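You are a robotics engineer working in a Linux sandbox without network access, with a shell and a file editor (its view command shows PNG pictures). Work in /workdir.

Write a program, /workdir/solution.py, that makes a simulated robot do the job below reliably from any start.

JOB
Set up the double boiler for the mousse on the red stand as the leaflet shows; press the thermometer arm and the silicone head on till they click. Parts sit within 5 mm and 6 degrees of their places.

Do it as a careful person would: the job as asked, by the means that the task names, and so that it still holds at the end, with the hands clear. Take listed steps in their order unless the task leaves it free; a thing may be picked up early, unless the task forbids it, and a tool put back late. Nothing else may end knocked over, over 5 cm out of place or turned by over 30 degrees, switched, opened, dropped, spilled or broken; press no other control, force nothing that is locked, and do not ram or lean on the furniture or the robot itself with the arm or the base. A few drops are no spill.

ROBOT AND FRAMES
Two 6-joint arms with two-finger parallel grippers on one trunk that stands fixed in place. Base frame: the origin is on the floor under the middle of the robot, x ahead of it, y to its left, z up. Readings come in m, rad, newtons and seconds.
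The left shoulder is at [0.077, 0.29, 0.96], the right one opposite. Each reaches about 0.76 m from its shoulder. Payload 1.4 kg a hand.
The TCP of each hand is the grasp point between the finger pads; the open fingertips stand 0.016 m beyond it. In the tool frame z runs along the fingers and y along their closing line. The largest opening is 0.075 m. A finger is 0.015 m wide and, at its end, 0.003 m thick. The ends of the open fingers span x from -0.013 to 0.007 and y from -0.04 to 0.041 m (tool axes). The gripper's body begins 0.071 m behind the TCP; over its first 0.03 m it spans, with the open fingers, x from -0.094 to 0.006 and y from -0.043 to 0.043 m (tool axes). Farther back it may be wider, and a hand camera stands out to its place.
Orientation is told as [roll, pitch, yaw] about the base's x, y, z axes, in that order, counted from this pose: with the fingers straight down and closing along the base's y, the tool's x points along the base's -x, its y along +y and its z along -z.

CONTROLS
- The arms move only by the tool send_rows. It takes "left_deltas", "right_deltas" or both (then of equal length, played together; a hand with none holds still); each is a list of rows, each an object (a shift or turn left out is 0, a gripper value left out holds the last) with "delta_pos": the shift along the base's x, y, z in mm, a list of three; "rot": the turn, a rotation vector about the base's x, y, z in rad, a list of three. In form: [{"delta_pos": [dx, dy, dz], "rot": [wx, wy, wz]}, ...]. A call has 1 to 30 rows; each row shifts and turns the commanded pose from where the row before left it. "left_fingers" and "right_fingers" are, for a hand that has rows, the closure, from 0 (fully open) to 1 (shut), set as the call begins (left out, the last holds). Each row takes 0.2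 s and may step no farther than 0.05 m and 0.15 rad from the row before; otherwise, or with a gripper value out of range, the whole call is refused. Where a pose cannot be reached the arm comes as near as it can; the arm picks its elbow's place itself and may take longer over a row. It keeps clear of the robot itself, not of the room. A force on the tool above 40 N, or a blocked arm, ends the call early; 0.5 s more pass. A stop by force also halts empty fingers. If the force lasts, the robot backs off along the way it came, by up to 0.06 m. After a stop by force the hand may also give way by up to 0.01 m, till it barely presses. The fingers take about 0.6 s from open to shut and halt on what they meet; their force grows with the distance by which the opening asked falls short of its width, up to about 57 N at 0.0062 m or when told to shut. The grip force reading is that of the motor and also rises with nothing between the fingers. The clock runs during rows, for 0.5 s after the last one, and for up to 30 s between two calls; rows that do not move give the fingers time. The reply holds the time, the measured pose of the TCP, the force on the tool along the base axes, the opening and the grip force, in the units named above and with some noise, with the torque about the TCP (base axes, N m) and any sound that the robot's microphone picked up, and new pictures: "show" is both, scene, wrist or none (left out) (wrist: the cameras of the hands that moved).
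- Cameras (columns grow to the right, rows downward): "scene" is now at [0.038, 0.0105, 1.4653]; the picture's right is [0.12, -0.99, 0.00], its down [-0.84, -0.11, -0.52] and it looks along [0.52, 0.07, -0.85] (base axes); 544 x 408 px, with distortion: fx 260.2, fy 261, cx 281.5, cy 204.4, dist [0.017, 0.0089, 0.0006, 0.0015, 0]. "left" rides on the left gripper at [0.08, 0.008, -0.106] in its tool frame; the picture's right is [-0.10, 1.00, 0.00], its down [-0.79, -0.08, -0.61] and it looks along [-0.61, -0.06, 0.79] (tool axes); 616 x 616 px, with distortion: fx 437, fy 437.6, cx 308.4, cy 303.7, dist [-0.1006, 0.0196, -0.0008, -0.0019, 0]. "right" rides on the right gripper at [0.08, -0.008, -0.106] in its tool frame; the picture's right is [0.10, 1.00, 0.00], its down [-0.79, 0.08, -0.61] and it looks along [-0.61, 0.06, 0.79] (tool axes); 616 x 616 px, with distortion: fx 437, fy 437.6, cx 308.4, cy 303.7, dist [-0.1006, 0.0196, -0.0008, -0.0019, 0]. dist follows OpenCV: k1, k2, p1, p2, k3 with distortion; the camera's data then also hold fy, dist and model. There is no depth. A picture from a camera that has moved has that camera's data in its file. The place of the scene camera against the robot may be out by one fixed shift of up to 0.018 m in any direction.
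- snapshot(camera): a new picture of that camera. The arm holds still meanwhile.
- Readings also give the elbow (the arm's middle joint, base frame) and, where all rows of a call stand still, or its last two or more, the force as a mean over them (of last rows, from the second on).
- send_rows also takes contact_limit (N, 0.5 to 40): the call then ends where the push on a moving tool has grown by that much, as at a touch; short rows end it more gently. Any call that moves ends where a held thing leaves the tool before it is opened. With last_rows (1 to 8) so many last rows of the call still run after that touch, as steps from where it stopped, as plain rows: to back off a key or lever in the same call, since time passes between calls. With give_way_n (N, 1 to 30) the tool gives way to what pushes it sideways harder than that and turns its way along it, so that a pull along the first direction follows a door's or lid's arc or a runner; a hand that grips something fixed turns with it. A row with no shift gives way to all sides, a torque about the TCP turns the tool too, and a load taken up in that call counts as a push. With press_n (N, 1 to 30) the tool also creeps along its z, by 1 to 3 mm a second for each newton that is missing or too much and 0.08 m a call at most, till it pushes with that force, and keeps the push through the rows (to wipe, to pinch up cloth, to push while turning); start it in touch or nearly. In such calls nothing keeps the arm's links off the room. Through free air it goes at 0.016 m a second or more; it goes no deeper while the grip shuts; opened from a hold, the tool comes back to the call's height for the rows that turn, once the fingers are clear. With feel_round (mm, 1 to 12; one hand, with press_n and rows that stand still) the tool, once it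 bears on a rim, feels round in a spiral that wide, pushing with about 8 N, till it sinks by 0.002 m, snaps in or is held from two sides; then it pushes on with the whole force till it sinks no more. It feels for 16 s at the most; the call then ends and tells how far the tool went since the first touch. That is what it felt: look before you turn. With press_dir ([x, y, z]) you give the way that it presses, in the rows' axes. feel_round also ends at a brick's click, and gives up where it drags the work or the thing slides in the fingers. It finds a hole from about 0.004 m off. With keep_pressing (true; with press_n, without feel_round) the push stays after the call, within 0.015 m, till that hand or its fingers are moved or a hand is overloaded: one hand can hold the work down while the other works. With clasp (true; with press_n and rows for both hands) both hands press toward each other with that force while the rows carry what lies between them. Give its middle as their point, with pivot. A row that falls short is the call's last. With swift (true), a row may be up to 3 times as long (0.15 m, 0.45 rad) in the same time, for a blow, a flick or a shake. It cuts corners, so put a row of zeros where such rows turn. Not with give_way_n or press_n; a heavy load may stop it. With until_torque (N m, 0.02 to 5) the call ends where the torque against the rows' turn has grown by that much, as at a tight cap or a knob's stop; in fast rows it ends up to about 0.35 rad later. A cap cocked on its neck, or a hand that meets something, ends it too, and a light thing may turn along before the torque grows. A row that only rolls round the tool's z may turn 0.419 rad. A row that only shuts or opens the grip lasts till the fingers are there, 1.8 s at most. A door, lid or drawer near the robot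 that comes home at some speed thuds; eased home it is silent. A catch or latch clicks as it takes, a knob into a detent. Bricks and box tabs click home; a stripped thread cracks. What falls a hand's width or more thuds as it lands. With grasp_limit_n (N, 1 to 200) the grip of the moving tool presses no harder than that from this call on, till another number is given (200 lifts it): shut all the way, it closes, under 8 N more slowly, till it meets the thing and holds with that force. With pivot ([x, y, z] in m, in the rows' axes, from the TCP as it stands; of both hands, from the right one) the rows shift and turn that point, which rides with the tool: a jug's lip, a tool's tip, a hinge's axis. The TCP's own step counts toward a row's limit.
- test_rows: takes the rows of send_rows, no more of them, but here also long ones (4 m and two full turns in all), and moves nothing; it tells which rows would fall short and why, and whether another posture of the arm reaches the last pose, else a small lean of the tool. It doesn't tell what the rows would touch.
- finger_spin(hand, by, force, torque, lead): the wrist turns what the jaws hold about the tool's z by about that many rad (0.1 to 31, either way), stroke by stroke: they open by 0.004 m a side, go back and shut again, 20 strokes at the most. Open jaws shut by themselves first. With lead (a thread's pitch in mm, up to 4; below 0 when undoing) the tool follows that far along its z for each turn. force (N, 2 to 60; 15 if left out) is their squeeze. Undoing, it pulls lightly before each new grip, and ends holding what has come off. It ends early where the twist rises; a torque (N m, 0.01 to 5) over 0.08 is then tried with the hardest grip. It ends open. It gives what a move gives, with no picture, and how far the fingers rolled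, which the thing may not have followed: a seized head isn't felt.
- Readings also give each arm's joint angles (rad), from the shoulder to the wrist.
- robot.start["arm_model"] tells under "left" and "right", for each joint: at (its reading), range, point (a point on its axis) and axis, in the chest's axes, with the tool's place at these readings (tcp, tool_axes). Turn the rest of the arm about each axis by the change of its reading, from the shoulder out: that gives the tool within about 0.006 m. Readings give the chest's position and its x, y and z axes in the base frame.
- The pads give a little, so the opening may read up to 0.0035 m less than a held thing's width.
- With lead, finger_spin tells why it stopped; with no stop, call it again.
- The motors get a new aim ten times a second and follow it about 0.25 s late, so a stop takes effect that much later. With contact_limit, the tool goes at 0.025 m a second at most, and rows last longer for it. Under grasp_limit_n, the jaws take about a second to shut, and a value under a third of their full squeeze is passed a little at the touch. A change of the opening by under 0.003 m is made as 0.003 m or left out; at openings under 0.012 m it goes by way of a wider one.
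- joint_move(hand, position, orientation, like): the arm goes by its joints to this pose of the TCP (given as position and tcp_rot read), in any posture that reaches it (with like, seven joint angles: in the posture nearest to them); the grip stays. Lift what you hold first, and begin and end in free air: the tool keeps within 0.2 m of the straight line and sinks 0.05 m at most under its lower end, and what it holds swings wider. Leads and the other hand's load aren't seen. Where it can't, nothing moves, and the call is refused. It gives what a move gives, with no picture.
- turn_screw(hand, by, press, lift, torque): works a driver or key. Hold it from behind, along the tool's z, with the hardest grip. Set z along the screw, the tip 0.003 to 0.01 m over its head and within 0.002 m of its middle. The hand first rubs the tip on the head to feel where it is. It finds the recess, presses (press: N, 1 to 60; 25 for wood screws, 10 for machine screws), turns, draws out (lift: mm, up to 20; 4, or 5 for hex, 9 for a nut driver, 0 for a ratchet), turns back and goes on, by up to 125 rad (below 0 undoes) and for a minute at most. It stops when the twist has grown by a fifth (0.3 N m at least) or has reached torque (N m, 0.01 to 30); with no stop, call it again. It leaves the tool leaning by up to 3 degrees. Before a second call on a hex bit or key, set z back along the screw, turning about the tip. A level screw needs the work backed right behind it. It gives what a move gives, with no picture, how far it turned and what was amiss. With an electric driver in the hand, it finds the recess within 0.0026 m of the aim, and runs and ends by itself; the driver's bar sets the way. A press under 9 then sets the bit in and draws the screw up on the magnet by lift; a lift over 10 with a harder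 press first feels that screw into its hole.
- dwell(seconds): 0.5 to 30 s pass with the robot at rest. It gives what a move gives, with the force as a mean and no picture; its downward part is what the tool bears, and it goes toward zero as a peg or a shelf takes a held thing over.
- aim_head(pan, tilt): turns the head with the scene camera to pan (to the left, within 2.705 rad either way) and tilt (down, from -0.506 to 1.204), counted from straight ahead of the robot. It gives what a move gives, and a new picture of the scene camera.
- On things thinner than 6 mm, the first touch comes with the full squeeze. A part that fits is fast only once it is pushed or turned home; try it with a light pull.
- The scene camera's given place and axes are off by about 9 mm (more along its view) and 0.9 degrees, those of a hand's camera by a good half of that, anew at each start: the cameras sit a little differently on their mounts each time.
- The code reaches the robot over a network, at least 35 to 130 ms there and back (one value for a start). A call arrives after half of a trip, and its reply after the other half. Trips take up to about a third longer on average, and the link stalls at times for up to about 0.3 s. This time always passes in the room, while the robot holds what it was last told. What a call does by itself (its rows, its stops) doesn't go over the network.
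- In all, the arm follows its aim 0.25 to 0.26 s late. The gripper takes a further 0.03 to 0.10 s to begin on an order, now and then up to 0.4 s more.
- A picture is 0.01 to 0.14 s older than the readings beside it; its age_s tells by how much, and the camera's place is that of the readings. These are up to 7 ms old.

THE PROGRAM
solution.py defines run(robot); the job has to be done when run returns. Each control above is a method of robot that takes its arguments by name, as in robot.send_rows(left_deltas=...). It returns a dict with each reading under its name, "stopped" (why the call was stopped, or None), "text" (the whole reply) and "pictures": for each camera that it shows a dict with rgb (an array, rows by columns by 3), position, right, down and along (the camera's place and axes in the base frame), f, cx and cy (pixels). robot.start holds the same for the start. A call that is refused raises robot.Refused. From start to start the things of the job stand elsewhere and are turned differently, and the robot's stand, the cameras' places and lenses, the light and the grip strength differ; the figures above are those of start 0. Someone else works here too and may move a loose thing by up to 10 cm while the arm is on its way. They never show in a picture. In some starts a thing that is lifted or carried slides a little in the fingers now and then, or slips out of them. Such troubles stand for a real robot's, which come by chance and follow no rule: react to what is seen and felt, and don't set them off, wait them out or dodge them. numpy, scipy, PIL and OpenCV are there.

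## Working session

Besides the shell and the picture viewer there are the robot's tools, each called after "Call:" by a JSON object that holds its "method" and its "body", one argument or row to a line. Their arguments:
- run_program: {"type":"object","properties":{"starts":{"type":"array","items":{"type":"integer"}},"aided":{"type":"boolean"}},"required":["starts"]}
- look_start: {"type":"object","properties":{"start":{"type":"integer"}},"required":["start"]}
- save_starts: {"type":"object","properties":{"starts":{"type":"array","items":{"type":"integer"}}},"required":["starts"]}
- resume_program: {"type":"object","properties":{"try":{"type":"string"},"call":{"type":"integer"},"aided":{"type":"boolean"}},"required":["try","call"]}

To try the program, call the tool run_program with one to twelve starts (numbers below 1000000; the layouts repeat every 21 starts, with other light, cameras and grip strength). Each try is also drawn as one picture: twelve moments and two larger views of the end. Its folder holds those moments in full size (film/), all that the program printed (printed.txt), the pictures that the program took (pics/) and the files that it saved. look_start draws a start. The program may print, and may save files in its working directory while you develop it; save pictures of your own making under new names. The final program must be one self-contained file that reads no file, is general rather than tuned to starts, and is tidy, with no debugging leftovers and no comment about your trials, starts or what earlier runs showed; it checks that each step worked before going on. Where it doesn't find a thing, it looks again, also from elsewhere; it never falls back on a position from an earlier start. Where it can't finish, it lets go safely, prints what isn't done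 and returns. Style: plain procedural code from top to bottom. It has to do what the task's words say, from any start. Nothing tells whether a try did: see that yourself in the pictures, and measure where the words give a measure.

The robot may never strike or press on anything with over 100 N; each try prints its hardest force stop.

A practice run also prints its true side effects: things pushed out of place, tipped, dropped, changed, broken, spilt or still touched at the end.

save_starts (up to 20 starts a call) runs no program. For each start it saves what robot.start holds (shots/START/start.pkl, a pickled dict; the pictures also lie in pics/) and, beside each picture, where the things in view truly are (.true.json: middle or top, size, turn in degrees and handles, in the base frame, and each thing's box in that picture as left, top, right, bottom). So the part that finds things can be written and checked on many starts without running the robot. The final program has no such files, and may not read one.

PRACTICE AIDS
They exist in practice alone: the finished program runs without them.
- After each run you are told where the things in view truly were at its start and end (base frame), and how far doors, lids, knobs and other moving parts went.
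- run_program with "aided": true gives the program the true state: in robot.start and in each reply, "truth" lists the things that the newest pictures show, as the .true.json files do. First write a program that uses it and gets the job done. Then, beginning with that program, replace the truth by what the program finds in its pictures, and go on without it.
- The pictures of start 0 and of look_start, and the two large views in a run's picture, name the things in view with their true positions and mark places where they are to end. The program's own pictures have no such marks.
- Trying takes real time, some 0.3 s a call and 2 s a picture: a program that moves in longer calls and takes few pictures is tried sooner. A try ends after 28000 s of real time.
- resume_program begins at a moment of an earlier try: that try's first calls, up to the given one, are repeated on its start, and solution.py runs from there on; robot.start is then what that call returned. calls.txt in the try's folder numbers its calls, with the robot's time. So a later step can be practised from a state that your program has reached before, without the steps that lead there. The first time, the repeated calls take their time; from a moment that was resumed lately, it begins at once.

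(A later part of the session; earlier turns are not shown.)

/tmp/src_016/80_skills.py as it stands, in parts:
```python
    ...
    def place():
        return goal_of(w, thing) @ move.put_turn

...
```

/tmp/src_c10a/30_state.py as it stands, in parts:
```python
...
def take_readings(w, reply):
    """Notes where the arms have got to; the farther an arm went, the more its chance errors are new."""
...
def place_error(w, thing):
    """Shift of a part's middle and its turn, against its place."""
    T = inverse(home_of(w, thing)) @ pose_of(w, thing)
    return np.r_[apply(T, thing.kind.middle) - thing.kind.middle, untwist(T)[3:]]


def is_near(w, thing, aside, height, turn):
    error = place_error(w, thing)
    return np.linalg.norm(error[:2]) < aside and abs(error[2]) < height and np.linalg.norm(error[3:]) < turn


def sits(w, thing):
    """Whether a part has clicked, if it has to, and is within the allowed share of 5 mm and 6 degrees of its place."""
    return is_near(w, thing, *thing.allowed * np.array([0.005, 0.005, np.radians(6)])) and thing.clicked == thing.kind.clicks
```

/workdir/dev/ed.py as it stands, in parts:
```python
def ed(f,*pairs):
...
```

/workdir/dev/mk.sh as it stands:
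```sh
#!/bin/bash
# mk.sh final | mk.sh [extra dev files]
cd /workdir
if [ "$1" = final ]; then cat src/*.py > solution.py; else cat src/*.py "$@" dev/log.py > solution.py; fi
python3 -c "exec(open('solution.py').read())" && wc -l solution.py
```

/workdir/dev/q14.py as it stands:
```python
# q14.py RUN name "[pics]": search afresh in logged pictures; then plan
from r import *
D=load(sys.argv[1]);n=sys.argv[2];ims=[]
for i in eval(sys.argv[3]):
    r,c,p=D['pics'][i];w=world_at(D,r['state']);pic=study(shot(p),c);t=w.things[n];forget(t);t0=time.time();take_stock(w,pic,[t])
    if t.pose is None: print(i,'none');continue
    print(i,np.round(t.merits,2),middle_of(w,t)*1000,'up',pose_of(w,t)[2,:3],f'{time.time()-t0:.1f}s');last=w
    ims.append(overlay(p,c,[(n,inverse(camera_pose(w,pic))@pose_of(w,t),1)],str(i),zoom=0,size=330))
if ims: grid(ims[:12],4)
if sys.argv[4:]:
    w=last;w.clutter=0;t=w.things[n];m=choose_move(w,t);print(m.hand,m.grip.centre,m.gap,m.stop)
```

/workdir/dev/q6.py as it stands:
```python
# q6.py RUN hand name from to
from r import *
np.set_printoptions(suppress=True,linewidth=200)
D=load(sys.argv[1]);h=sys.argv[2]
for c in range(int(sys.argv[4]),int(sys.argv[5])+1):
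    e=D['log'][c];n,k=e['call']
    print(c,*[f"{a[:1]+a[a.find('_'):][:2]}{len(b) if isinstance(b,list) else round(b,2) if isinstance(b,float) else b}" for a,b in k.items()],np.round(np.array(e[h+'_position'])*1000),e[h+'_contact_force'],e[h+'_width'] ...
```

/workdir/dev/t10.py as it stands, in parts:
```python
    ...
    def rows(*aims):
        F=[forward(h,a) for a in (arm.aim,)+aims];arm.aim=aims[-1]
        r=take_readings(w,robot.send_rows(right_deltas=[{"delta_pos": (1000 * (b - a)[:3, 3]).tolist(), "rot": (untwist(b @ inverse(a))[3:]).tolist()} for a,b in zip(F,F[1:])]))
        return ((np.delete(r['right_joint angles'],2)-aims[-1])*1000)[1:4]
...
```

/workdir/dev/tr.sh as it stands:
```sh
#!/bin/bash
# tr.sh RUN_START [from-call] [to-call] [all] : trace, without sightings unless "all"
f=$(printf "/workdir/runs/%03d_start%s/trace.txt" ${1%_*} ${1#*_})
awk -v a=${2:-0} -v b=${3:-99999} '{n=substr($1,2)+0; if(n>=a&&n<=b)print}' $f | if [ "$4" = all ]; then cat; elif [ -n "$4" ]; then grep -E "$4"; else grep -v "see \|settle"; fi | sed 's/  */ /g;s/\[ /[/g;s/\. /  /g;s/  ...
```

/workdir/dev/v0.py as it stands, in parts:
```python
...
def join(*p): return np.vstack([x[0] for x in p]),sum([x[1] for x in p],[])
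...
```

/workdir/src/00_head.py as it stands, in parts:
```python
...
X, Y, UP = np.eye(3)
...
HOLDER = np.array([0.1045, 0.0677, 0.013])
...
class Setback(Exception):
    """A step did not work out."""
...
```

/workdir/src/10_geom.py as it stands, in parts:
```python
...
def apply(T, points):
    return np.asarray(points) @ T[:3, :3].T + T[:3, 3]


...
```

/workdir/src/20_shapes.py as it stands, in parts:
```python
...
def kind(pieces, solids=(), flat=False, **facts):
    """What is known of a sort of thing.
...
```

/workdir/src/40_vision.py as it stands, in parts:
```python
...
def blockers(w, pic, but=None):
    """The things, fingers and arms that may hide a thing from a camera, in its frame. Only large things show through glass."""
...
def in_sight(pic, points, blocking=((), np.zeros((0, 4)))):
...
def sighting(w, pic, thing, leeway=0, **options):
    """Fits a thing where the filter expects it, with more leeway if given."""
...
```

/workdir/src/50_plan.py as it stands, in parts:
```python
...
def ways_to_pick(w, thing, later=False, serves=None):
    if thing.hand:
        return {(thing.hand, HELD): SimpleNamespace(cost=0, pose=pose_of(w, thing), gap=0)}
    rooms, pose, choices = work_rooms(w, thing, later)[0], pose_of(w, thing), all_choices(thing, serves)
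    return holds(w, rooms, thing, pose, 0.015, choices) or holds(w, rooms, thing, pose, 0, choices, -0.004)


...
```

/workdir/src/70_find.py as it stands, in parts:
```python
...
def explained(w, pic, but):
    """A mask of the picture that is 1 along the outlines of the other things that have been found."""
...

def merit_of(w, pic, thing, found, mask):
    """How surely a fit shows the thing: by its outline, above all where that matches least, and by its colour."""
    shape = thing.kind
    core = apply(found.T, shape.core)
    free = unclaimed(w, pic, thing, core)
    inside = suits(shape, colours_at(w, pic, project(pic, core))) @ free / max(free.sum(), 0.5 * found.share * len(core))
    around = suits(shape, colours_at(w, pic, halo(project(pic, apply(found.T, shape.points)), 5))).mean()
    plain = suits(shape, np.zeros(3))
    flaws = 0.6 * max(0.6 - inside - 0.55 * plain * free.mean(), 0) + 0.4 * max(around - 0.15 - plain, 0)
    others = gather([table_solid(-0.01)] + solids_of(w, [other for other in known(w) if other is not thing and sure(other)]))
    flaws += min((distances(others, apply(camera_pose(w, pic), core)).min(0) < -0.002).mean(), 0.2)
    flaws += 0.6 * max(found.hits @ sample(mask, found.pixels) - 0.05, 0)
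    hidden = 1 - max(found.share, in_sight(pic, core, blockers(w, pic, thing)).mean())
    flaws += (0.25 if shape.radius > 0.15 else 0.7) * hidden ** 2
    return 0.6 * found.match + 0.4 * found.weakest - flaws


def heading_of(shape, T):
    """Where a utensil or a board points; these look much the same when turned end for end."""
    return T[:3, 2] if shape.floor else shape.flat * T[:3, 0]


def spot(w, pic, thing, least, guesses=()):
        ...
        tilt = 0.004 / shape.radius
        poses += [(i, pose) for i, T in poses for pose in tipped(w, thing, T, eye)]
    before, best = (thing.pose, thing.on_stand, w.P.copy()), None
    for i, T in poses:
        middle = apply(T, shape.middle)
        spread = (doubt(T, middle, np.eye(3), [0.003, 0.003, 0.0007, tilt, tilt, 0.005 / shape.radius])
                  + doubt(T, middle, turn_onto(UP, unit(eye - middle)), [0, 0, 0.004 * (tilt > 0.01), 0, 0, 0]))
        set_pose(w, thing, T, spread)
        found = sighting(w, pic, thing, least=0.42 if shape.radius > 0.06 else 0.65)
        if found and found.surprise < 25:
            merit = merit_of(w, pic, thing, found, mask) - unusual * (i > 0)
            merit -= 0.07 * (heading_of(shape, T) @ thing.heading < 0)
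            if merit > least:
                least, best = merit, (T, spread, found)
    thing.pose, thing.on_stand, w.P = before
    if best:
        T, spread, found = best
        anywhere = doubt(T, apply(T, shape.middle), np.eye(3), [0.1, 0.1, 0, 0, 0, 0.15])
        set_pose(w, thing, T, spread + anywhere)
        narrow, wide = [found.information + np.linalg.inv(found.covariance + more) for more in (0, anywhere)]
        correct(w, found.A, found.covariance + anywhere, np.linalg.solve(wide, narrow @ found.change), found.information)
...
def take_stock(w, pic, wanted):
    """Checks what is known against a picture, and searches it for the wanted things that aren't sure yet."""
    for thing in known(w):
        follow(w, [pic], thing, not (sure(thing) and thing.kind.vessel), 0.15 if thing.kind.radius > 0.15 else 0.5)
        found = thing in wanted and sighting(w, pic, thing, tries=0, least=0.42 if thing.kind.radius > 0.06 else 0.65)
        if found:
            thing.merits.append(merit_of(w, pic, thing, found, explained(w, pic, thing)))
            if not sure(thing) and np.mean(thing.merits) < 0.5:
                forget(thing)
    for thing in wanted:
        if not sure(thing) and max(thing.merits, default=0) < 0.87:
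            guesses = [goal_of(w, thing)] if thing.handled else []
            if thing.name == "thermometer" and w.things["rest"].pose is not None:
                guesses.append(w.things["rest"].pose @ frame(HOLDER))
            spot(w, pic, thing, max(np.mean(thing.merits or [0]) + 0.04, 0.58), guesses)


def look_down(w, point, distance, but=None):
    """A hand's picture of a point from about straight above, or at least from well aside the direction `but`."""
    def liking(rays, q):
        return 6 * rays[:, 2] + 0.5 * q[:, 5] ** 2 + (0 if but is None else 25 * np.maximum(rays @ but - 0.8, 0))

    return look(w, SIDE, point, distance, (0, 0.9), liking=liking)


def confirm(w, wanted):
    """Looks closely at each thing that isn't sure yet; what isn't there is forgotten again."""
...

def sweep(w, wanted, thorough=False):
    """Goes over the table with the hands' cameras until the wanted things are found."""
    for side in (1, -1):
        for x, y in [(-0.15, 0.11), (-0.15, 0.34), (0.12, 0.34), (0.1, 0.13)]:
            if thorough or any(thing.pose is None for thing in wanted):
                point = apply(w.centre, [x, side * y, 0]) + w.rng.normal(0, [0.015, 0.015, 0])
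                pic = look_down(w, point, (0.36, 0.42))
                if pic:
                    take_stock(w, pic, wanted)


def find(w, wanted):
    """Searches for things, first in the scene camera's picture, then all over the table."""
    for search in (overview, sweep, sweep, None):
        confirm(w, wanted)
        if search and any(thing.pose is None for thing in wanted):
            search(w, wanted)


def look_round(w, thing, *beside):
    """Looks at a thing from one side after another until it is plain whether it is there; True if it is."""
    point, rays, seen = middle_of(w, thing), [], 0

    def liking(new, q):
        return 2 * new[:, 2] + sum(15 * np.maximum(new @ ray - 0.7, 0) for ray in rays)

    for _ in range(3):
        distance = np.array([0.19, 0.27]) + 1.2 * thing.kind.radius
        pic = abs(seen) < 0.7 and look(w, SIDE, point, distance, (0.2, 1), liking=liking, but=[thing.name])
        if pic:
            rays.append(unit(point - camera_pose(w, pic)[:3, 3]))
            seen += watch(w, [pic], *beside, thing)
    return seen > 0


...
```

View /workdir/dev/v.jpg

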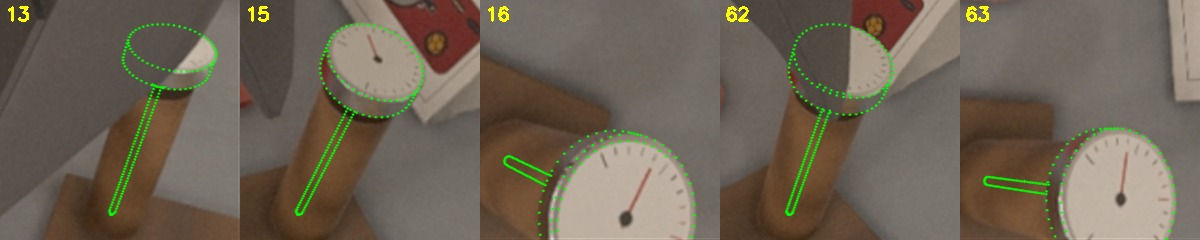

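```bash
cd /workdir/dev; W=150 ./tr.sh 39_108 400 500 'MOVE|FOUND|AGAIN|SETBACK|fingers|PLACED' | head -24; cat q7.py; python3 q7.py 39_108 39_118 39_122 39_125 39_128 | cut -c1-250
```

```text
[403 p144] fingers right 0 -> 49.8 5.2
[405 p144] fingers right 75 -> 75.0 0.1
[407 p146] PLACED silicone head [0.3 0.3 0 -0.5 0.6 0.8] click 
[407 p146] MOVE beech sp right gap 14 grip [0 0 198.] from [383 -377 753.] q [-6 69 44 56 88 -12.]
[420 p148] fingers right 0 -> 45.9 24.2
[423 p150] MOVE beech sp right gap 0 grip [0 0 198.] from [387 -375 801.] q [-6 68 35 65 88 -11.]
[426 p150] SETBACK the beech sp slipped out of the fingers
[426 p150] AGAIN beech sp
[462 p168] SETBACK the beech sp is not to be seen
[462 p168] AGAIN beech sp
[499 p186] SETBACK the beech sp is not to be seen
[499 p186] AGAIN beech sp
# natural slips and shoves in all aided runs
from r import *
import os
np.set_printoptions(suppress=True,linewidth=200,precision=0)
n=0;carried=0
for d in sorted(glob.glob('/workdir/runs/0*/dev.pkl')):
    run=d.split('/')[-2].replace('_start','_')
    if not os.path.exists(d[:-7]+'trace.txt'): continue
    tr=open(d[:-7]+'trace.txt').read();n+=1;carried+=tr.count('PLACED')
    for l in tr.split('\n'):
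        if 'slipped' in l:
            D=load(run);c=int(l[1:].split()[0]);nm=l.split('the ')[1].split(' slipped')[0]
            key={v:k for k,v in NAME.items()}[nm.rstrip(' 123')];L=D['log']
            h=[v[1] for e in L[:c] if 'state' in e for k,v in e['state']['things'].items() if k==nm][-1]
            if not h: print(run,nm,'at lift');continue
            g=max(i for i in range(c) if 'grasp_limit_n' in L[i].get('call',(0,{}))[1]);s=min(i for i in range(g,c+1) if L[i][h+'_width']<.6*L[g][h+'_width'])
            print(run,nm,'t',round(L[s]['t']-L[g]['t']),'moved',(np.array(L[s][h+'_position'])-L[g][h+'_position'])*1000,[t[2] for t in tru(D,c,key)],L[s].get('heard'))
print(n,carried)
013_1 bowl at lift
016_6 pot t 205 moved [-25.  -2.  62.] [6] None
016_6 pot t 177 moved [44.  8. 66.] [12] None
018_6 thermometer arm at lift
021_24 bowl at lift
023_34 spatula handle t 7 moved [ 72.  43. 168.] [90] thud
023_34 spatula handle t 6 moved [-12. -26.  81.] [90] None
034_44 bowl t 7 moved [-28. -58. 131.] [0] None
034_75 beech spatula t 8 moved [  10. -104.   82.] [92] None
035_51 spatula handle t 6 moved [-36.  41.  50.] [90] None
035_51 beech spatula at lift
035_51 beech spatula t 7 moved [61.  4. 96.] [90] None
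035_51 beech spatula at lift
035_56 chunk 3 t 7 moved [ 13.   8. 105.] [0, 0, 0] thud, thud
036_65 beech spatula at lift
036_65 beech spatula t 7 moved [54. 44. 93.] [90] None
036_67 cup t 7 moved [ 12. -32.  93.] [0] None
036_70 beech spatula t 7 moved [ 45.  57. 100.] [90] None
036_96 spatula handle t 7 moved [103.  17. 139.] [90] None
037_106 chunk 3 t 10 moved [ 39. -11. 120.] [0, 180, 0] None
037_106 thermometer arm t 10 moved [-24.  58.  71.] [0] None
037_106 thermometer t 13 moved [ 47. 102. 146.] [80] None
037_106 spatula handle t 10 moved [ 6. 42. 84.] [90] None
037_106 silicone head t 12 moved [117.  70. 115.] [90] None
037_106 beech spatula t 12 moved [-67.  12. 156.] [97] None
037_107 chunk 2 t 11 moved [ 67.  77. 102.] [0, 0, 23] None
037_107 chunk 3 t 11 moved [52. 39. 87.] [0, 0, 0] None
037_107 cup t 13 moved [  54. -124.  147.] [90] None
037_107 thermometer arm t 11 moved [  1. -25. 118.] [0] None
037_107 spatula handle t 10 moved [10. 24. 61.] [90] None
037_107 silicone head t 13 moved [143.  18. 110.] [93] None
037_107 beech spatula t 14 moved [ 19.  99. 189.] [90] None
037_108 pot t 10 moved [ -3. -88.  95.] [0] None
037_108 chunk 2 t 11 moved [-32. -42. 144.] [0, 0, 17] None
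037_108 thermometer arm t 11 moved [137.  83. 220.] [180] None
037_108 spatula handle t 11 moved [25. 21. 97.] [91] None
037_108 silicone head t 13 moved [ 76.  45. 100.] [102] None
037_108 beech spatula t 14 moved [-21.  -2. 232.] [90] None
037_110 chunk 2 t 11 moved [ 66.  32. 110.] [22, 113, 0] None
037_110 thermometer arm t 11 moved [ 81.  81. 185.] [0] None
037_110 spatula handle t 10 moved [ 32.  28. 100.] [90] None
037_110 silicone head t 13 moved [155.  78. 172.] [90] None
037_110 beech spatula t 13 moved [  2.  53. 155.] [90] None
037_113 chunk 1 t 12 moved [103. 167. 145.] [0, 0, 0] None
037_113 cup t 14 moved [  55. -156.  105.] [0] None
037_113 thermometer arm t 11 moved [-10. -36. 137.] [180] None
037_113 spatula handle t 11 moved [25. 14. 73.] [90] None
037_113 silicone head t 12 moved [74. 32. 64.] [102] None
037_113 beech spatula t 13 moved [ 54.  37. 123.] [90] None
037_115 pot t 10 moved [ 38. -76.  77.] [0] None
037_115 bowl t 10 moved [-38. -96. 163.] [0] None
037_115 chunk 2 t 12 moved [ 80.  -2. 165.] [21, 90, 0] None
037_115 thermometer arm t 11 moved [ 37.  47. 146.] [0] None
037_115 thermometer t 12 moved [44. 41. 82.] [80] None
037_115 spatula handle t 10 moved [76. 17. 84.] [90] None
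037_115 silicone head t 13 moved [149.  76. 114.] [91] None
037_115 beech spatula t 13 moved [-32.  -5. 227.] [90] None
037_116 pot t 10 moved [ -7. -71.  68.] [0] None
037_116 chunk 2 t 11 moved [ 78. -27. 166.] [0, 0, 113] None
037_116 thermometer arm t 10 moved [-11. -56. 213.] [0] None
037_116 thermometer t 12 moved [ -4.  16. 184.] [180] None
037_116 spatula handle t 10 moved [23. 16. 68.] [90] None
037_116 silicone head t 12 moved [109.  43. 119.] [90] None
037_116 beech spatula t 15 moved [103. 175. 278.] [90] None
037_117 bowl t 10 moved [ -34. -146.  155.] [16] None
038_107 thermometer arm t 11 moved [-41.  85. 142.] [90] None
038_107 spatula handle t 10 moved [  8. -18.  97.] [95] None
038_107 silicone head t 13 moved [130.  34. 133.] [98] None
038_108 thermometer arm t 11 moved [117. 152. 185.] [0] None
038_108 spatula handle t 10 moved [-41.  33. 112.] [97] None
038_108 silicone head t 12 moved [85. 30. 87.] [90] None
038_113 thermometer arm t 11 moved [ 19.  55. 139.] [0] None
038_113 spatula handle t 11 moved [18. 22. 92.] [96] None
038_113 silicone head t 12 moved [70. 32. 57.] [103] None
038_96 thermometer arm t 10 moved [ 3.  2. 84.] [7] None
038_96 spatula handle t 10 moved [41. 28. 70.] [90] None
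038_96 silicone head t 12 moved [134.  66. 161.] [90] None
039_108 spatula handle at lift
039_108 beech spatula t 10 moved [ 28. 297. 352.] [34] thud
039_118 cup at lift
039_122 bowl at lift
039_125 thermometer at lift
039_128 thermometer arm t 7 moved [-36.  58. 170.] [0] None
100 892
```

```bash
cd /workdir/dev; python3 -c "
import cv2,glob,numpy as np
f=sorted(glob.glob('../runs/039_start108/film/*'));print([x.split('/')[-1] for x in f])
im=cv2.imread('../runs/039_start108/film.png');cv2.imwrite('v.jpg',cv2.resize(im[620:900,170:540],None,fx=2.4,fy=2.4,interpolation=cv2.INTER_CUBIC))"
```

```text
['00_0s.png', '01_56s.png', '02_154s.png', '03_226s.png', '04_336s.png', '05_434s.png', '06_601s.png', '07_779s.png', '08_916s.png', '09_1001s.png', '10_1151s.png', '11_1230s.png']
```

View /workdir/dev/v.jpg

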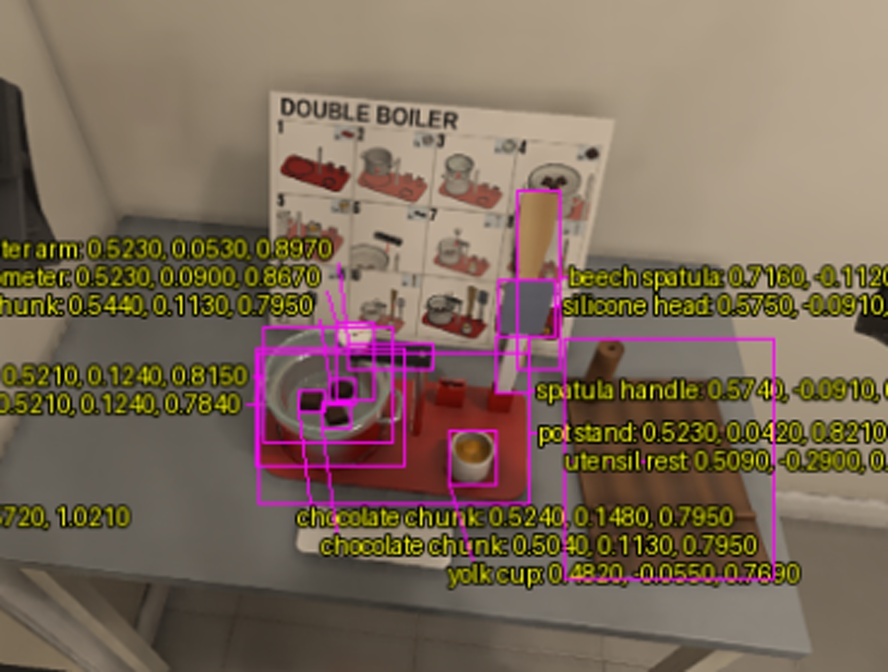

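```bash
cd /workdir/dev; cat > /tmp/e.py <<'EOF'
from ed import ed
ed('70', '''    """How surely a fit shows the thing: by its outline, above all where that matches least, and by its colour."""
    shape = thing.kind
    core = apply(found.T, shape.core)
''','''    """How surely a fit shows the thing: by its outline, above all where that matches least, and by its colour.

    None if too little of it is in sight to tell.
    """
    shape = thing.kind
    core = apply(found.T, shape.core)
    hidden = 1 - max(found.share, in_sight(pic, core, blockers(w, pic, thing)).mean())
    if hidden > (0.58 if shape.radius > 0.06 else 0.35):
        return None
''',
'''    hidden = 1 - max(found.share, in_sight(pic, core, blockers(w, pic, thing)).mean())
    flaws += (0.25''','''    flaws += (0.25''',
'''        found = sighting(w, pic, thing, least=0.42 if shape.radius > 0.06 else 0.65)
        if found and found.surprise < 25:
            merit = merit_of(w, pic, thing, found, mask) - unusual * (i > 0)
            merit -= 0.07 * (heading_of(shape, T) @ thing.heading < 0)
''','''        found = sighting(w, pic, thing, least=share_needed(thing))
        merit = found and found.surprise < 25 and merit_of(w, pic, thing, found, mask)
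        if merit:
            merit -= unusual * (i > 0) + 0.07 * (heading_of(shape, T) @ thing.heading < 0)
''',
'''        found = thing in wanted and sighting(w, pic, thing, tries=0, least=0.42 if thing.kind.radius > 0.06 else 0.65)
        if found:
            thing.merits.append(merit_of(w, pic, thing, found, explained(w, pic, thing)))
''','''        found = thing in wanted and sighting(w, pic, thing, tries=0, least=share_needed(thing))
        merit = found and merit_of(w, pic, thing, found, explained(w, pic, thing))
        if merit:
            thing.merits.append(merit)
''',
'''def merit_of(''','''def share_needed(thing):
    """How much of a thing's outline has to be in sight to tell it by; the thermometer's stem may be in its holder."""
    return 0.22 if thing.name == "thermometer" else 0.42 if thing.kind.radius > 0.06 else 0.65


def merit_of(''',
('def sweep(','def look_round('),'''def sweep(w, wanted, thorough=False):
    """Goes over the table with the hands' cameras: all of it if thorough, else until the wanted things are found."""
    points = [apply(w.centre, [x, side * y, 0]) + w.rng.normal(0, [0.015, 0.015, 0])
              for side in (1, -1) for x, y in [(-0.15, 0.11), (-0.15, 0.34), (0.12, 0.34), (0.1, 0.13)]]
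    if w.things["rest"].pose is not None:
        points.append(apply(w.things["rest"].pose, HOLDER + 0.05 * UP))
    for point in points:
        pic = (thorough or any(thing.pose is None for thing in wanted)) and look_down(w, point, (0.36, 0.42))
        if pic:
            take_stock(w, pic, wanted)
        if not thorough:
            confirm(w, wanted)


def find(w, wanted):
    """Searches for things, first in the scene camera's picture, then all over the table."""
    for search in (overview, sweep, sweep):
        confirm(w, wanted)
        if any(thing.pose is None for thing in wanted):
            search(w, wanted)


''')
EOF
PYTHONPATH=. python3 /tmp/e.py; grep -n -A16 "^def confirm" ../src/70_find.py; python3 q14.py 39_124 thermometer "[9,10,12,13,14,15,16,17,62,63]"
```

```text
266:def confirm(w, wanted):
267-    """Looks closely at each thing that isn't sure yet; what isn't there is forgotten again."""
268-    for thing in wanted:
269-        ray = None
270-        for _ in range(5):
271-            if thing.pose is not None and not sure(thing):
272-                point = middle_of(w, thing)
273-                pic = look_down(w, point, np.array([0.27, 0.33]) + thing.kind.radius, ray)
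274-                if pic:
275-                    ray = unit(point - camera_pose(w, pic)[:3, 3])
276-                    take_stock(w, pic, wanted)
277-        if not sure(thing):
278-            forget(thing)
279-
280-
281-def overview(w, wanted):
282-    """Takes the arms out of the scene camera's way, and searches its picture for things."""
9 none
10 none
12 none
13 [0.72] [220.12  38.81 750.89] up [-0.99 -0.01  0.15] 5.5s
14 none
15 [0.75] [ 587.04 -211.09  808.56] up [-0.02  0.01  1.  ] 3.9s
16 [0.68] [ 584.55 -211.79  811.49] up [-0.03  0.02  1.  ] 3.9s
17 none
62 none
63 [0.92] [ 586.57 -212.11  810.42] up [0.01 0.   1.  ] 4.0s
```

```bash
cd /workdir/dev; cat chk.py; grep -n "PLACED pot\|PLACED bowl\|REVIEW" ../runs/039_start118/trace.txt | cut -c1-220; a=$(grep "PLACED pot" ../runs/039_start118/trace.txt | head -1 | sed 's/^\[\([0-9]*\).*/\1/'); W=170 ./tr.sh 39_118 $((a-14)) $((a+1)) 'see .* pot|settle|sink|fingers|PLACED'; python3 q6.py 39_118 left pot $((a-9)) $a | cut -c1-200
```

```text
# chk.py RUN.. : true end errors (mm sideways/ deg tilt) from the last truths of aided runs
from r import *
PL={'pot':(0,82.5,.784),'bowl':(0,82.5,.815),'cup':(-40.8,-97.4,.769),'thermometer arm':(0,10.8,.897),'thermometer':(0,47.5,.867),'spatula handle':(52,-132.5,.837),'silicone head':(52,-132.5,.936),'beech spatula':(52,-67.5,.863)}
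for run in sys.argv[1:] or [d.split('/')[-2].replace('_start','_') for d in sorted(glob.glob('/workdir/runs/0[2-9]*/dev.pkl'))]:
    tr={}
    for e in load(run)['log']:
        for t in e.get('truth') or []: tr[NAME.get(t['name'])]=t
    if not tr: continue
    G=inverse(truepose('stand',tr['stand']))
    print(run,*[f"{n.split()[-1][:4]} {np.linalg.norm(apply(G,tr[n]['centre'])[:2]*1000-p[:2]):.1f}/{tr[n]['tilt']}"+(f"z{(tr[n]['centre'][2]-p[2])*1000:.0f}" if abs(tr[n]['centre'][2]-p[2])>.0015 else '') for n,p in PL.items()])
482:[77 t305 p31] PLACED pot [-3.2 -0.7  3.1 -0.4  1.9  1.6]  
551:[103 t364 p41] PLACED bowl [ 1.4 -0.5 -1.3 -0.3  0.7  0. ]  
1151:[392 t972 p148] REVIEW pot:4.0/2 bowl:1.6/0 nk 1:1.7/1 nk 2:2.2/3 nk 3:3.3/2 cup:1.0/0  arm:0.2/0 eter:1.3/1 ndle:1.5/2 head:1.9/1 tula:1.3/2
[66 p25] settle True n5 [-0.1 0.2 -0.8] bias [2.5 -5.7 -8.6 -10.2 1.2 0.4]
[68 p27] see l27 pot m0.63 w0.51 s2 sh0.65 [-0.1 -0 -0.3] [-0.1 -0.1 0 ]
[68 p27] see l27 pot m0.71 w0.65 s2 sh0.64 wide [-1.1 4.3 -0.1] [-1.9 -0.5 0.7]
[68 p27] see r26 pot m0.49 w0.46 s1 sh0.77 [0.4 0.4 0.1] [-0.1 -0.1 -0 ]
[68 p27] see r26 pot m0.70 w0.68 s2 sh0.77 wide [-4.4 -0.9 1.9] [0.6 -2.7 -1.2]
[68 p27] see l27 pot m0.61 w0.53 s3 sh0.66 [0.1 0.6 -0.2] [0.1 0.3 0.1]
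[70 p27] settle True n2 [0.6 -0.5 -0.5] bias [0.6 -9.8 -6.2 -12.3 0.6 -0.5]
[71 p29] see l29 pot m0.60 w0.51 s1 sh0.66 [0.1 0.3 0.2] [0 0.2 -0 ]
[71 p29] see l29 pot m0.72 w0.64 s1 sh0.64 wide [2.8 5 -1.1] [-2.6 2 2.1]
[71 p29] see r28 pot m0.53 w0.50 s0 sh0.74 [-0 -0.2 -0.1] [0 -0 0.]
[71 p29] see r28 pot m0.73 w0.70 s1 sh0.75 wide [-3.7 -5 1.5] [2.5 -2.3 -1.6]
[71 p29] see l29 pot m0.61 w0.55 s4 sh0.66 [0.6 0.8 -0.6] [-0.3 0.3 -0.5]
[73 p29] sink to 0 push 3: [-0.3 0.9 2.7 0.2 0.2 -0 ] F [-2.8, 0.9, 4.4]
[75 p29] fingers left 33 -> 33.5 0.1
[77 p31] see l31 pot m0.86 w0.82 s7 sh0.75 [3.7 3.1 0.6] [-0.8 1.7 1.3]
[77 p31] see r30 pot m0.54 w0.51 s1 sh1.00 [0.2 -0.6 -0.3] [0.1 -0.1 -0 ]
[77 p31] see r30 pot m0.63 w0.60 s4 sh1.00 wide [-0.2 -2 -0.1] [0.5 -0.2 0.6]
[77 p31] see l31 pot m0.85 w0.82 s6 sh0.75 [0.1 1.4 0 ] [-0.2 0.1 -0.5]
[77 p31] PLACED pot [-3.2 -0.7 3.1 -0.4 1.9 1.6] 
68 l_d1 r_d1 swwrist [412. 180. 828.] [1.4, 0.1, -5.2] 0.0085 53.1  [477.  76. 821.] -85 0 [471. 160. 798.] 95 1
69 l_d2 [410. 178. 823.] [4.3, 0.2, -4.5] 0.0085 53.2  [477.  76. 821.] -85 0 [471. 159. 794.] 96 2
70 l_d2 [413. 180. 824.] [3.8, -2.2, -3.8] 0.0085 53.1  [477.  76. 821.] -85 0 [474. 160. 797.] 96 2
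71 l_d1 r_d1 swwrist [413. 180. 824.] [4.8, -1.9, -4.3] 0.0085 52.8  [477.  76. 821.] -85 0 [474. 160. 797.] 96 2
72 l_d4 [412. 179. 813.] [-0.5, -0.9, -0.9] 0.0085 53.1  [477.  76. 821.] -85 0 [473. 159. 787.] 96 2
73 l_d3 [412. 179. 812.] [-2.8, 0.9, 4.4] 0.0085 52.8  [477.  76. 821.] -85 0 [474. 158. 786.] 96 2
74 l_d2 [412. 178. 813.] [0.3, 0.1, 0.6] 0.0085 53.5  [477.  76. 821.] -85 0 [474. 158. 786.] 96 2
75 l_d6 l_f0.56 g_l200 [412. 178. 813.] [-1.4, 1.0, -0.8] 0.0335 0.1  [477.  76. 821.] -85 0 [474. 159. 786.] 96 2
76 l_d11 [407. 196. 863.] [-0.7, -1.5, -2.8] 0.0335 0.2  [477.  76. 821.] -85 0 [474. 159. 786.] 96 2
77 l_d1 r_d1 swwrist [406. 196. 863.] [-0.7, -1.3, -3.2] 0.0335 0.0  [477.  76. 821.] -85 0 [474. 159. 786.] 96 2
```

```bash
cd /workdir/dev; cat > q19.py <<'EOF'
import glob,re,numpy as np,collections
S=collections.defaultdict(list)
for f in sorted(glob.glob('/workdir/runs/03[3-9]*/trace.txt')+glob.glob('/workdir/runs/04*/trace.txt')):
    for l in open(f):
        m=re.search(r'PLACED (.*?) \[(.*?)\]',l)
        if m: e=np.array(m[2].split(),float);S[m[1].rstrip('123 ')].append((np.linalg.norm(e[:3]),np.linalg.norm(e[:2]),e[2],np.linalg.norm(e[3:]),f.split('/')[-2].replace('_start','_')))
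for k,v in S.items():
    v.sort();a=np.array([x[:4] for x in v]);print(k,len(v),'z %.1f+-%.1f'%(np.median(a[:,2]),1.5*np.median(abs(a[:,2]-np.median(a[:,2])))),'p50,90',np.percentile(a[:,0],[50,90]).round(1),' '.join('%.1f(%.1f,%.1f,%.0f°)%s'%x for x in v if 3.1<x[0]<6)[:420])
EOF
python3 q19.py; python3 chk.py $(ls -d ../runs/03[4568]* | sed 's/.*\/0//; s/_start/_/') | cut -c1-40 | sort -k3 -n | tail -12
```

```text
pot 54 z 0.9+-0.4 p50,90 [2.2 3.1] 3.2(3.0,1.1,1°)039_122 3.2(2.8,1.6,1°)039_126 3.3(2.9,1.6,1°)035_46 3.3(3.3,0.4,1°)039_108 3.3(2.9,1.7,1°)039_127 4.5(3.3,3.1,3°)039_118
bowl 53 z -1.2+-0.2 p50,90 [1.6 2.2] 
chunk 158 z -0.3+-0.4 p50,90 [1.1 2.4] 3.3(2.5,2.2,2°)039_118 3.4(3.3,0.3,1°)036_96 3.7(3.5,-1.2,1°)036_96 4.2(2.1,3.6,2°)039_118 4.5(4.5,-0.5,2°)036_81 4.5(4.2,1.7,0°)034_75 5.6(5.6,-0.4,2°)039_127 5.6(5.6,-0.3,2°)039_126
cup 50 z -0.4+-0.3 p50,90 [0.9 1.5] 
thermometer arm 70 z -0.1+-1.0 p50,90 [1.5 2.6] 3.1(2.2,2.2,2°)035_68 3.3(1.4,-3.0,4°)037_108 4.1(3.6,2.0,1°)039_126
thermometer 46 z 0.0+-0.3 p50,90 [1.1 2.3] 3.6(3.3,-1.5,2°)035_84 4.9(4.8,-1.1,1°)039_126
spatula handle 50 z 0.2+-0.5 p50,90 [1.  1.5] 
silicone head 50 z -0.1+-0.3 p50,90 [0.7 1.2] 
beech spatula 49 z -0.8+-0.8 p50,90 [1.4 2.6] 3.2(3.0,-1.1,2°)035_68 4.2(4.2,-0.6,3°)039_121
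35_57 pot 1.8/0 bowl 1.0/0 cup 0.7/0 arm
34_61 pot 2.1/0 bowl 1.5/0 cup 0.9/0 arm
35_56 pot 2.1/0 bowl 4.1/0 cup 365.3/0z-
36_70 pot 2.1/0 bowl 2.1/0 cup 0.4/0 arm
35_53 pot 2.5/0 bowl 2.1/0 cup 0.6/0 arm
36_65 pot 2.6/0 bowl 3.0/0 cup 1.5/0 arm
34_75 pot 2.7/0 bowl 1.6/0 cup 0.9/0 arm
36_67 pot 2.7/0 bowl 2.5/0 cup 1.4/0 arm
38_113 pot 2.7/0 bowl 2.4/0 cup 1.4/0 ar
34_44 pot 2.9/0 bowl 2.9/0 cup 0.8/0 arm
36_77 pot 2.9/0 bowl 2.3/0 cup 1.5/0 arm
34_63 pot 269.0/0z-8 bowl 283.7/0z-42 cu
```

```bash
cd /workdir/dev; cat > /tmp/e.py <<'EOF'
from ed import ed
ed('30', ('def is_near(',None),'''def sits(w, thing):
    """Whether a part has clicked, if it has to, and is within the allowed share of 5 mm and 6 degrees of its place."""
    shift, turn = np.linalg.norm(place_error(w, thing).reshape(2, 3), axis=1)
    return max(shift / 0.005, turn / np.radians(6)) < thing.allowed and thing.clicked == thing.kind.clicks


''',
'''    reply = take_readings(w, w.robot.send_rows(**{hand + "_deltas": rows[hand] for hand in rows}, **options))
''','''    try:
        reply = take_readings(w, w.robot.send_rows(**{hand + "_deltas": rows[hand] for hand in rows}, **options))
    except w.robot.Refused as refusal:
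        raise Setback(f"a move was refused: {refusal}") from refusal
''')
ed('50','''    loose = not thing.pressed and is_near(w, thing, 0.005, 0.7 * thing.kind.lead, 0.2)
    picks = ways_to_pick(w, thing, serves=can_press) if loose else {}
''','''    error = place_error(w, thing)
    started = np.linalg.norm(error[:2]) < 0.005 and abs(error[2]) < 0.7 * thing.kind.lead and np.linalg.norm(error[3:]) < 0.2
    picks = ways_to_pick(w, thing, serves=can_press) if started and not thing.pressed else {}
''')
EOF
PYTHONPATH=. python3 /tmp/e.py; grep -n "is_near" ../src/*.py; cat ../src/10_geom.py; sed -n 1,149p ../src/50_plan.py
```

```text
# ---------------------------------------------------------------- frames and kinematics

def rx(a):
    c, s = np.cos(a), np.sin(a)
    return np.array([[1, 0, 0], [0, c, -s], [0, s, c]])


def ry(a):
    c, s = np.cos(a), np.sin(a)
    return np.array([[c, 0, s], [0, 1, 0], [-s, 0, c]])


def rz(a):
    c, s = np.cos(a), np.sin(a)
    return np.array([[c, -s, 0], [s, c, 0], [0, 0, 1]])


def frame(p=(0, 0, 0), R=None):
    T = np.eye(4)
    T[:3, 3] = p
    if R is not None:
        T[:3, :3] = R
    return T


def inverse(T):
    return frame(-T[:3, :3].T @ T[:3, 3], T[:3, :3].T)


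def apply(T, points):
    return np.asarray(points) @ T[:3, :3].T + T[:3, 3]


def shifted(T, by):
    return frame(T[:3, 3] + by, T[:3, :3])


def twist(d):
    """The frame of a small shift d[:3] and turn d[3:]."""
    return frame(d[:3], cv2.Rodrigues(np.array(d[3:], float))[0])


def untwist(T):
    return np.r_[T[:3, 3], Rotation.from_matrix(T[:3, :3]).as_rotvec()]


def adjoint(T):
    """Takes a small motion told in the frame T into the frame that T is told in."""
    A = np.zeros((6, 6))
    A[:3, :3] = A[3:, 3:] = T[:3, :3]
    A[:3, 3:] = np.cross(T[:3, 3], T[:3, :3].T).T
    return A


def unit(v):
    return v / (np.linalg.norm(v, axis=-1, keepdims=True) + 1e-12)


def turn_onto(a, b):
    """The least turn that takes the direction a to the direction b."""
    axis = np.cross(a, b)
    return cv2.Rodrigues(unit(axis) * np.arctan2(np.linalg.norm(axis), a @ b))[0]


def turned(T, R, about):
    return frame(about + R @ (T[:3, 3] - about), R @ T[:3, :3])


def joint_frames(hand, q):
    """Points and axes of the six joints, and the frame of the tool."""
    s = SIDE[hand]
    base = np.array([0.06, 0.3 * s, 0.96])
    R = rz(-s * q[0])
    across = R[:, 1]
    shoulder = base + 0.02 * R[:, 0]
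    R = R @ ry(q[1])
    elbow = shoulder + UPPER_ARM * R[:, 2]
    R = R @ ry(q[2])
    wrist = elbow + R @ FOREARM
    R = R @ ry(q[3])
    centre = wrist + WRIST * R[:, 2]
    swing = -s * R[:, 0]
    R = R @ rx(-s * (q[4] - np.pi / 2)) @ rz(-s * q[5])
    points = np.array([base, shoulder, elbow, wrist, centre, centre])
    axes = np.array([-s * UP, across, across, across, swing, -s * R[:, 2]])
    return points, axes, frame(centre + R @ TOOL, R)


def forward(hand, q):
    return joint_frames(hand, q)[2]


def jacobian(hand, q, point=None):
    """Shift of a point on the tool, and the tool's turn, for each joint (base axes)."""
    points, axes, T = joint_frames(hand, q)
    point = T[:3, 3] if point is None else point
    return np.vstack([np.cross(axes, point - points).T, axes.T])


def joints_for(hand, T):
    """Joint angles for one or many tool frames; beyond reach the elbow angle falls below its range."""
    s = SIDE[hand]
    R = T[..., :3, :3]
    x, y, z = np.moveaxis(T[..., :3, 3] - R @ TOOL - [0.06, 0.3 * s, 0.96], -1, 0)
    pan = np.arctan2(y, x)
    cos, sin = np.cos(pan)[..., None], np.sin(pan)[..., None]
    ahead, across = cos * R[..., 0, :] + sin * R[..., 1, :], cos * R[..., 1, :] - sin * R[..., 0, :]
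    pitch = np.arctan2(ahead[..., 2], R[..., 2, 2]) % (2 * np.pi)
    swing = -np.arcsin(np.clip(across[..., 2], -1, 1))
    roll = np.arctan2(across[..., 0], across[..., 1])
    out, up = np.hypot(x, y) - 0.02 - WRIST * np.sin(pitch), z - WRIST * np.cos(pitch)
    fore, crook = np.linalg.norm(FOREARM), np.arctan2(-FOREARM[0], FOREARM[2])
    k = (out * out + up * up - UPPER_ARM ** 2 - fore ** 2) / (2 * UPPER_ARM * fore)
    bend = np.arccos(np.clip(k, -1, 1)) - np.maximum(k - 1, 0)
    lift = np.arctan2(out, up) - np.arctan2(fore * np.sin(bend), UPPER_ARM + fore * np.cos(bend))
    return np.stack([-s * pan, lift, bend + crook, pitch - lift - bend - crook, np.pi / 2 - s * swing, -s * roll], -1)


# ---------------------------------------------------------------- keeping clear

@lru_cache(maxsize=None)
def tool_balls(hand, width):
    """Balls (x, y, z, radius) that cover the gripper and its camera, in the tool's frame."""
    balls = [(92, 9 * SIDE[hand], -121, 27), (55, 0, -121, 12), (20, 0, -121, 12)]
    balls += [(-44, 0, z, 37) for z in (-115, -140, -166, -190)]
    balls += [(x, y, -85, 20) for x in (-81, -56, -32, -7) for y in (-35, -12, 12, 35)]
    roots = [(x, 12.5, -56, 10) for x in range(-77, 0, 12)] + [(x, 19, -48, 3.5) for x in range(-84, -30, 12)]
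    roots += [(-84, 6, -48, 3.5), (-72, 6, -48, 3.5)]
    balls += [(x, side * (500 * width + y), z, r) for x, y, z, r in roots for side in (1, -1)]
    for z in (14.3, 9, 2, -5, -13, -22, -32, -44):
        front, back, inner, outer = [np.interp(z, FINGER[:, 0], column) for column in FINGER.T[1:]]
        for share in np.linspace(0, 1, int((front - back) / 12) + 3):
            r = max(1.7, (outer - inner) / 2 * (1 - 0.5 * share))
            x = front - r + share * (back - front + 2 * r)
            balls += [(x, side * (500 * width + inner + r), z, r) for side in (1, -1)]
    return np.array(balls) / 1000


def load_balls(thing, in_tool):
    return np.c_[apply(in_tool, thing.kind.points), np.zeros(len(thing.kind.points))]


def moving_balls(w, hand):
    arm = w.arms[hand]
    balls = tool_balls(hand, arm.width)
    return np.vstack([balls, load_balls(arm.held, arm.held.pose)]) if arm.held else balls


def arm_balls(hand, q, on_tool):
    """Balls that cover the arm's links, followed by those on the tool, in the room."""
    (_, shoulder, elbow, wrist, centre, _), axes, T = joint_frames(hand, q)
    crook = elbow + rz(-SIDE[hand] * q[0]) @ ry(q[1] + q[2]) @ [-0.06, 0, 0.03]
    middles = np.vstack([np.linspace(shoulder, elbow, 6)[3:], np.linspace(crook, wrist, 6),
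                         centre + 0.062 * SIDE[hand] * axes[4], apply(T, on_tool[:, :3])])
    return np.c_[middles, np.r_[[0.05] * 3, [0.042] * 7, on_tool[:, 3]]]


def gather(solids):
    frames = np.array([T for T, _ in solids])
    return frames[:, :3, :3], frames[:, None, :3, 3], np.array([sizes for _, sizes in solids]).T[:, :, None]


def distances(room, points):
    """For each solid, how far each point is from it; below zero inside."""
    axes, middles, (half_x, half_y, half_z, corner, wall, padding) = room
    local = np.abs((points - middles) @ axes)
    x, y, z = local[..., 0] - half_x + corner, local[..., 1] - half_y + corner, local[..., 2] - half_z
    flat = np.sqrt(np.maximum(x, 0) ** 2 + np.maximum(y, 0) ** 2) + np.minimum(np.maximum(x, y), 0) - corner
    flat = np.maximum(flat, -flat - wall)
    d = np.sqrt(np.maximum(flat, 0) ** 2 + np.maximum(z, 0) ** 2) + np.minimum(np.maximum(flat, z), 0)
    return d - padding


def solids_of(w, things):
    return [(pose @ T, sizes) for thing in things for pose in [pose_of(w, thing)] for T, sizes in thing.kind.solids]


def ball_solids(balls, padding):
    return [(frame(ball[:3]), np.array([0, 0, 0, 0, 10, ball[3] + padding])) for ball in balls]


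def table_solid(rise=0.0):
    return box(2000, 3000, 0, 1000 * (TABLE + rise), 1100)


def supports(w):
    """The table and the boards that things may lie on."""
    return gather([table_solid()] + solids_of(w, [thing for thing in known(w) if thing.kind.flat]))


def surroundings(w, hand, skip=(), sink=0.0):
    """All that a hand has to keep clear of. Flat supports count as lower by `sink`: fingertips work close to them.

    The hands stay over the stretch that the things take up, since the room to the left of it is not surveyed.
    """
    solids = solids_of(w, [thing for thing in known(w) if thing.hand != hand and thing.name not in skip])
    solids.append(table_solid(w.clutter))
    solids = [(shifted(T, -sink * UP) if min(sizes[:2]) > 0.028 and sizes[4] > 1 else T, sizes) for T, sizes in solids]
    limit = 1000 * w.left_limit
    solids += [box(3000, 200, 0, 2000, 0, limit + 100), box(500, 200, 900, 1080, 0, limit + 50),
               box(530, 860, 0, 858, -100, padding=16), drum(60, 0, 1600)]
    solids += [drum(r, 0, top, 60, 300 * side) for r, top in [(55, 1010), (80, 900)] for side in SIDE.values()]
    other = OTHER[hand]
    for q in [true_joints(w, other)] + w.arms[other].bound:
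        solids += ball_solids(arm_balls(other, q, tool_balls(other, OPEN)[:7]), 0.015)
        T, sizes = box(125, 140, -110, 28, -44)
        solids.append((forward(other, q) @ T, sizes))
    return gather(solids)


def gaps(room, hand, q, on_tool):
    balls = arm_balls(hand, q, on_tool)
    return (distances(room, balls[:, :3]) - balls[:, 3]).min(1)


def clearance(room, hand, q, on_tool):
    return gaps(room, hand, q, on_tool).min()


def joint_range(w, hand):
    """The joints' ranges in true angles."""
    error = w.x[w.arms[hand].at + ZERO] + [0, 0.02, 0.02, 0, 0, 0]
    return LOWEST + np.where(np.arange(6) == 2, np.maximum(error, 0), error), HIGHEST + error


def strain(w, hand, q):
    """A cost that grows toward the ends of the joints' ranges and is endless beyond them."""
    lowest, highest = joint_range(w, hand)
    spare = np.minimum(q - lowest, highest - q)
    near = np.exp(-np.maximum(spare, 0) / [0.1, 0.1, 0.25, 0.08, 0.2, 0.08])
    return np.where(spare.min(-1) > 0, (near + 3 * near ** 3) @ [2, 2, 4, 2, 2, 2], np.inf)


def within_range(w, hand, T):
    """Joint angles that bring the TCP to a frame's place; where the ranges forbid its turn, the tool leans."""
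    lowest, highest = joint_range(w, hand)
    exact = joints_for(hand, T)
    q = np.clip(exact, lowest, highest)
    weights = np.array([1, 1, 1, 0.03, 0.03, 0.03])
    for _ in range(0 if np.array_equal(q, exact) else 8):
        now = forward(hand, q)
        error = np.r_[T[:3, 3] - now[:3, 3], untwist(T @ inverse(now))[3:]] * weights
        J = jacobian(hand, q) * weights[:, None] * ((q > lowest) & (q < highest))
        q = np.clip(q + np.linalg.solve(J.T @ J + 1e-3 * np.eye(6), J.T @ error), lowest, highest)
    return q


def over(w, hand, T, way, height, balls):
    """A posture that has the tool off a frame by a height, or by less if that stretches the arm or is too close."""
    room = surroundings(w, hand)
    while True:
        q = within_range(w, hand, shifted(T, height * way))
        height -= 0.01
        if height < HOVER or w.arms[hand].held or (q[2] > 0.56 and clearance(room, hand, q, balls) > 0.012):
            return q


def route(w, hand, goal):
    """Joint angles, one set a row, that lead to the goal round all that is known; slow where the way is narrow."""
    arm = w.arms[hand]
    room, balls, start = surroundings(w, hand), moving_balls(w, hand), true_joints(w, hand)
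    ends = np.array([forward(hand, q)[:3, 3] for q in (start, goal)])
    end_gaps = np.array([gaps(room, hand, q, balls) for q in (start, goal)]) - 0.003
    level = arm.held.pose[:3, 2] if arm.held and arm.held.kind.vessel else None
    tilt = 0 if level is None else 0.15 + max(np.arccos(min(forward(hand, q)[2, :3] @ level, 1)) for q in (start, goal))

    def gap_at(q, margin):
```

```bash
cd /workdir; dev/mk.sh; rm -rf /tmp/src_c11a; cp -r src /tmp/src_c11a; df -h /workdir | tail -1
```

```text
2309 solution.py
/dev/vda        252G   21G   62G  25% /
```

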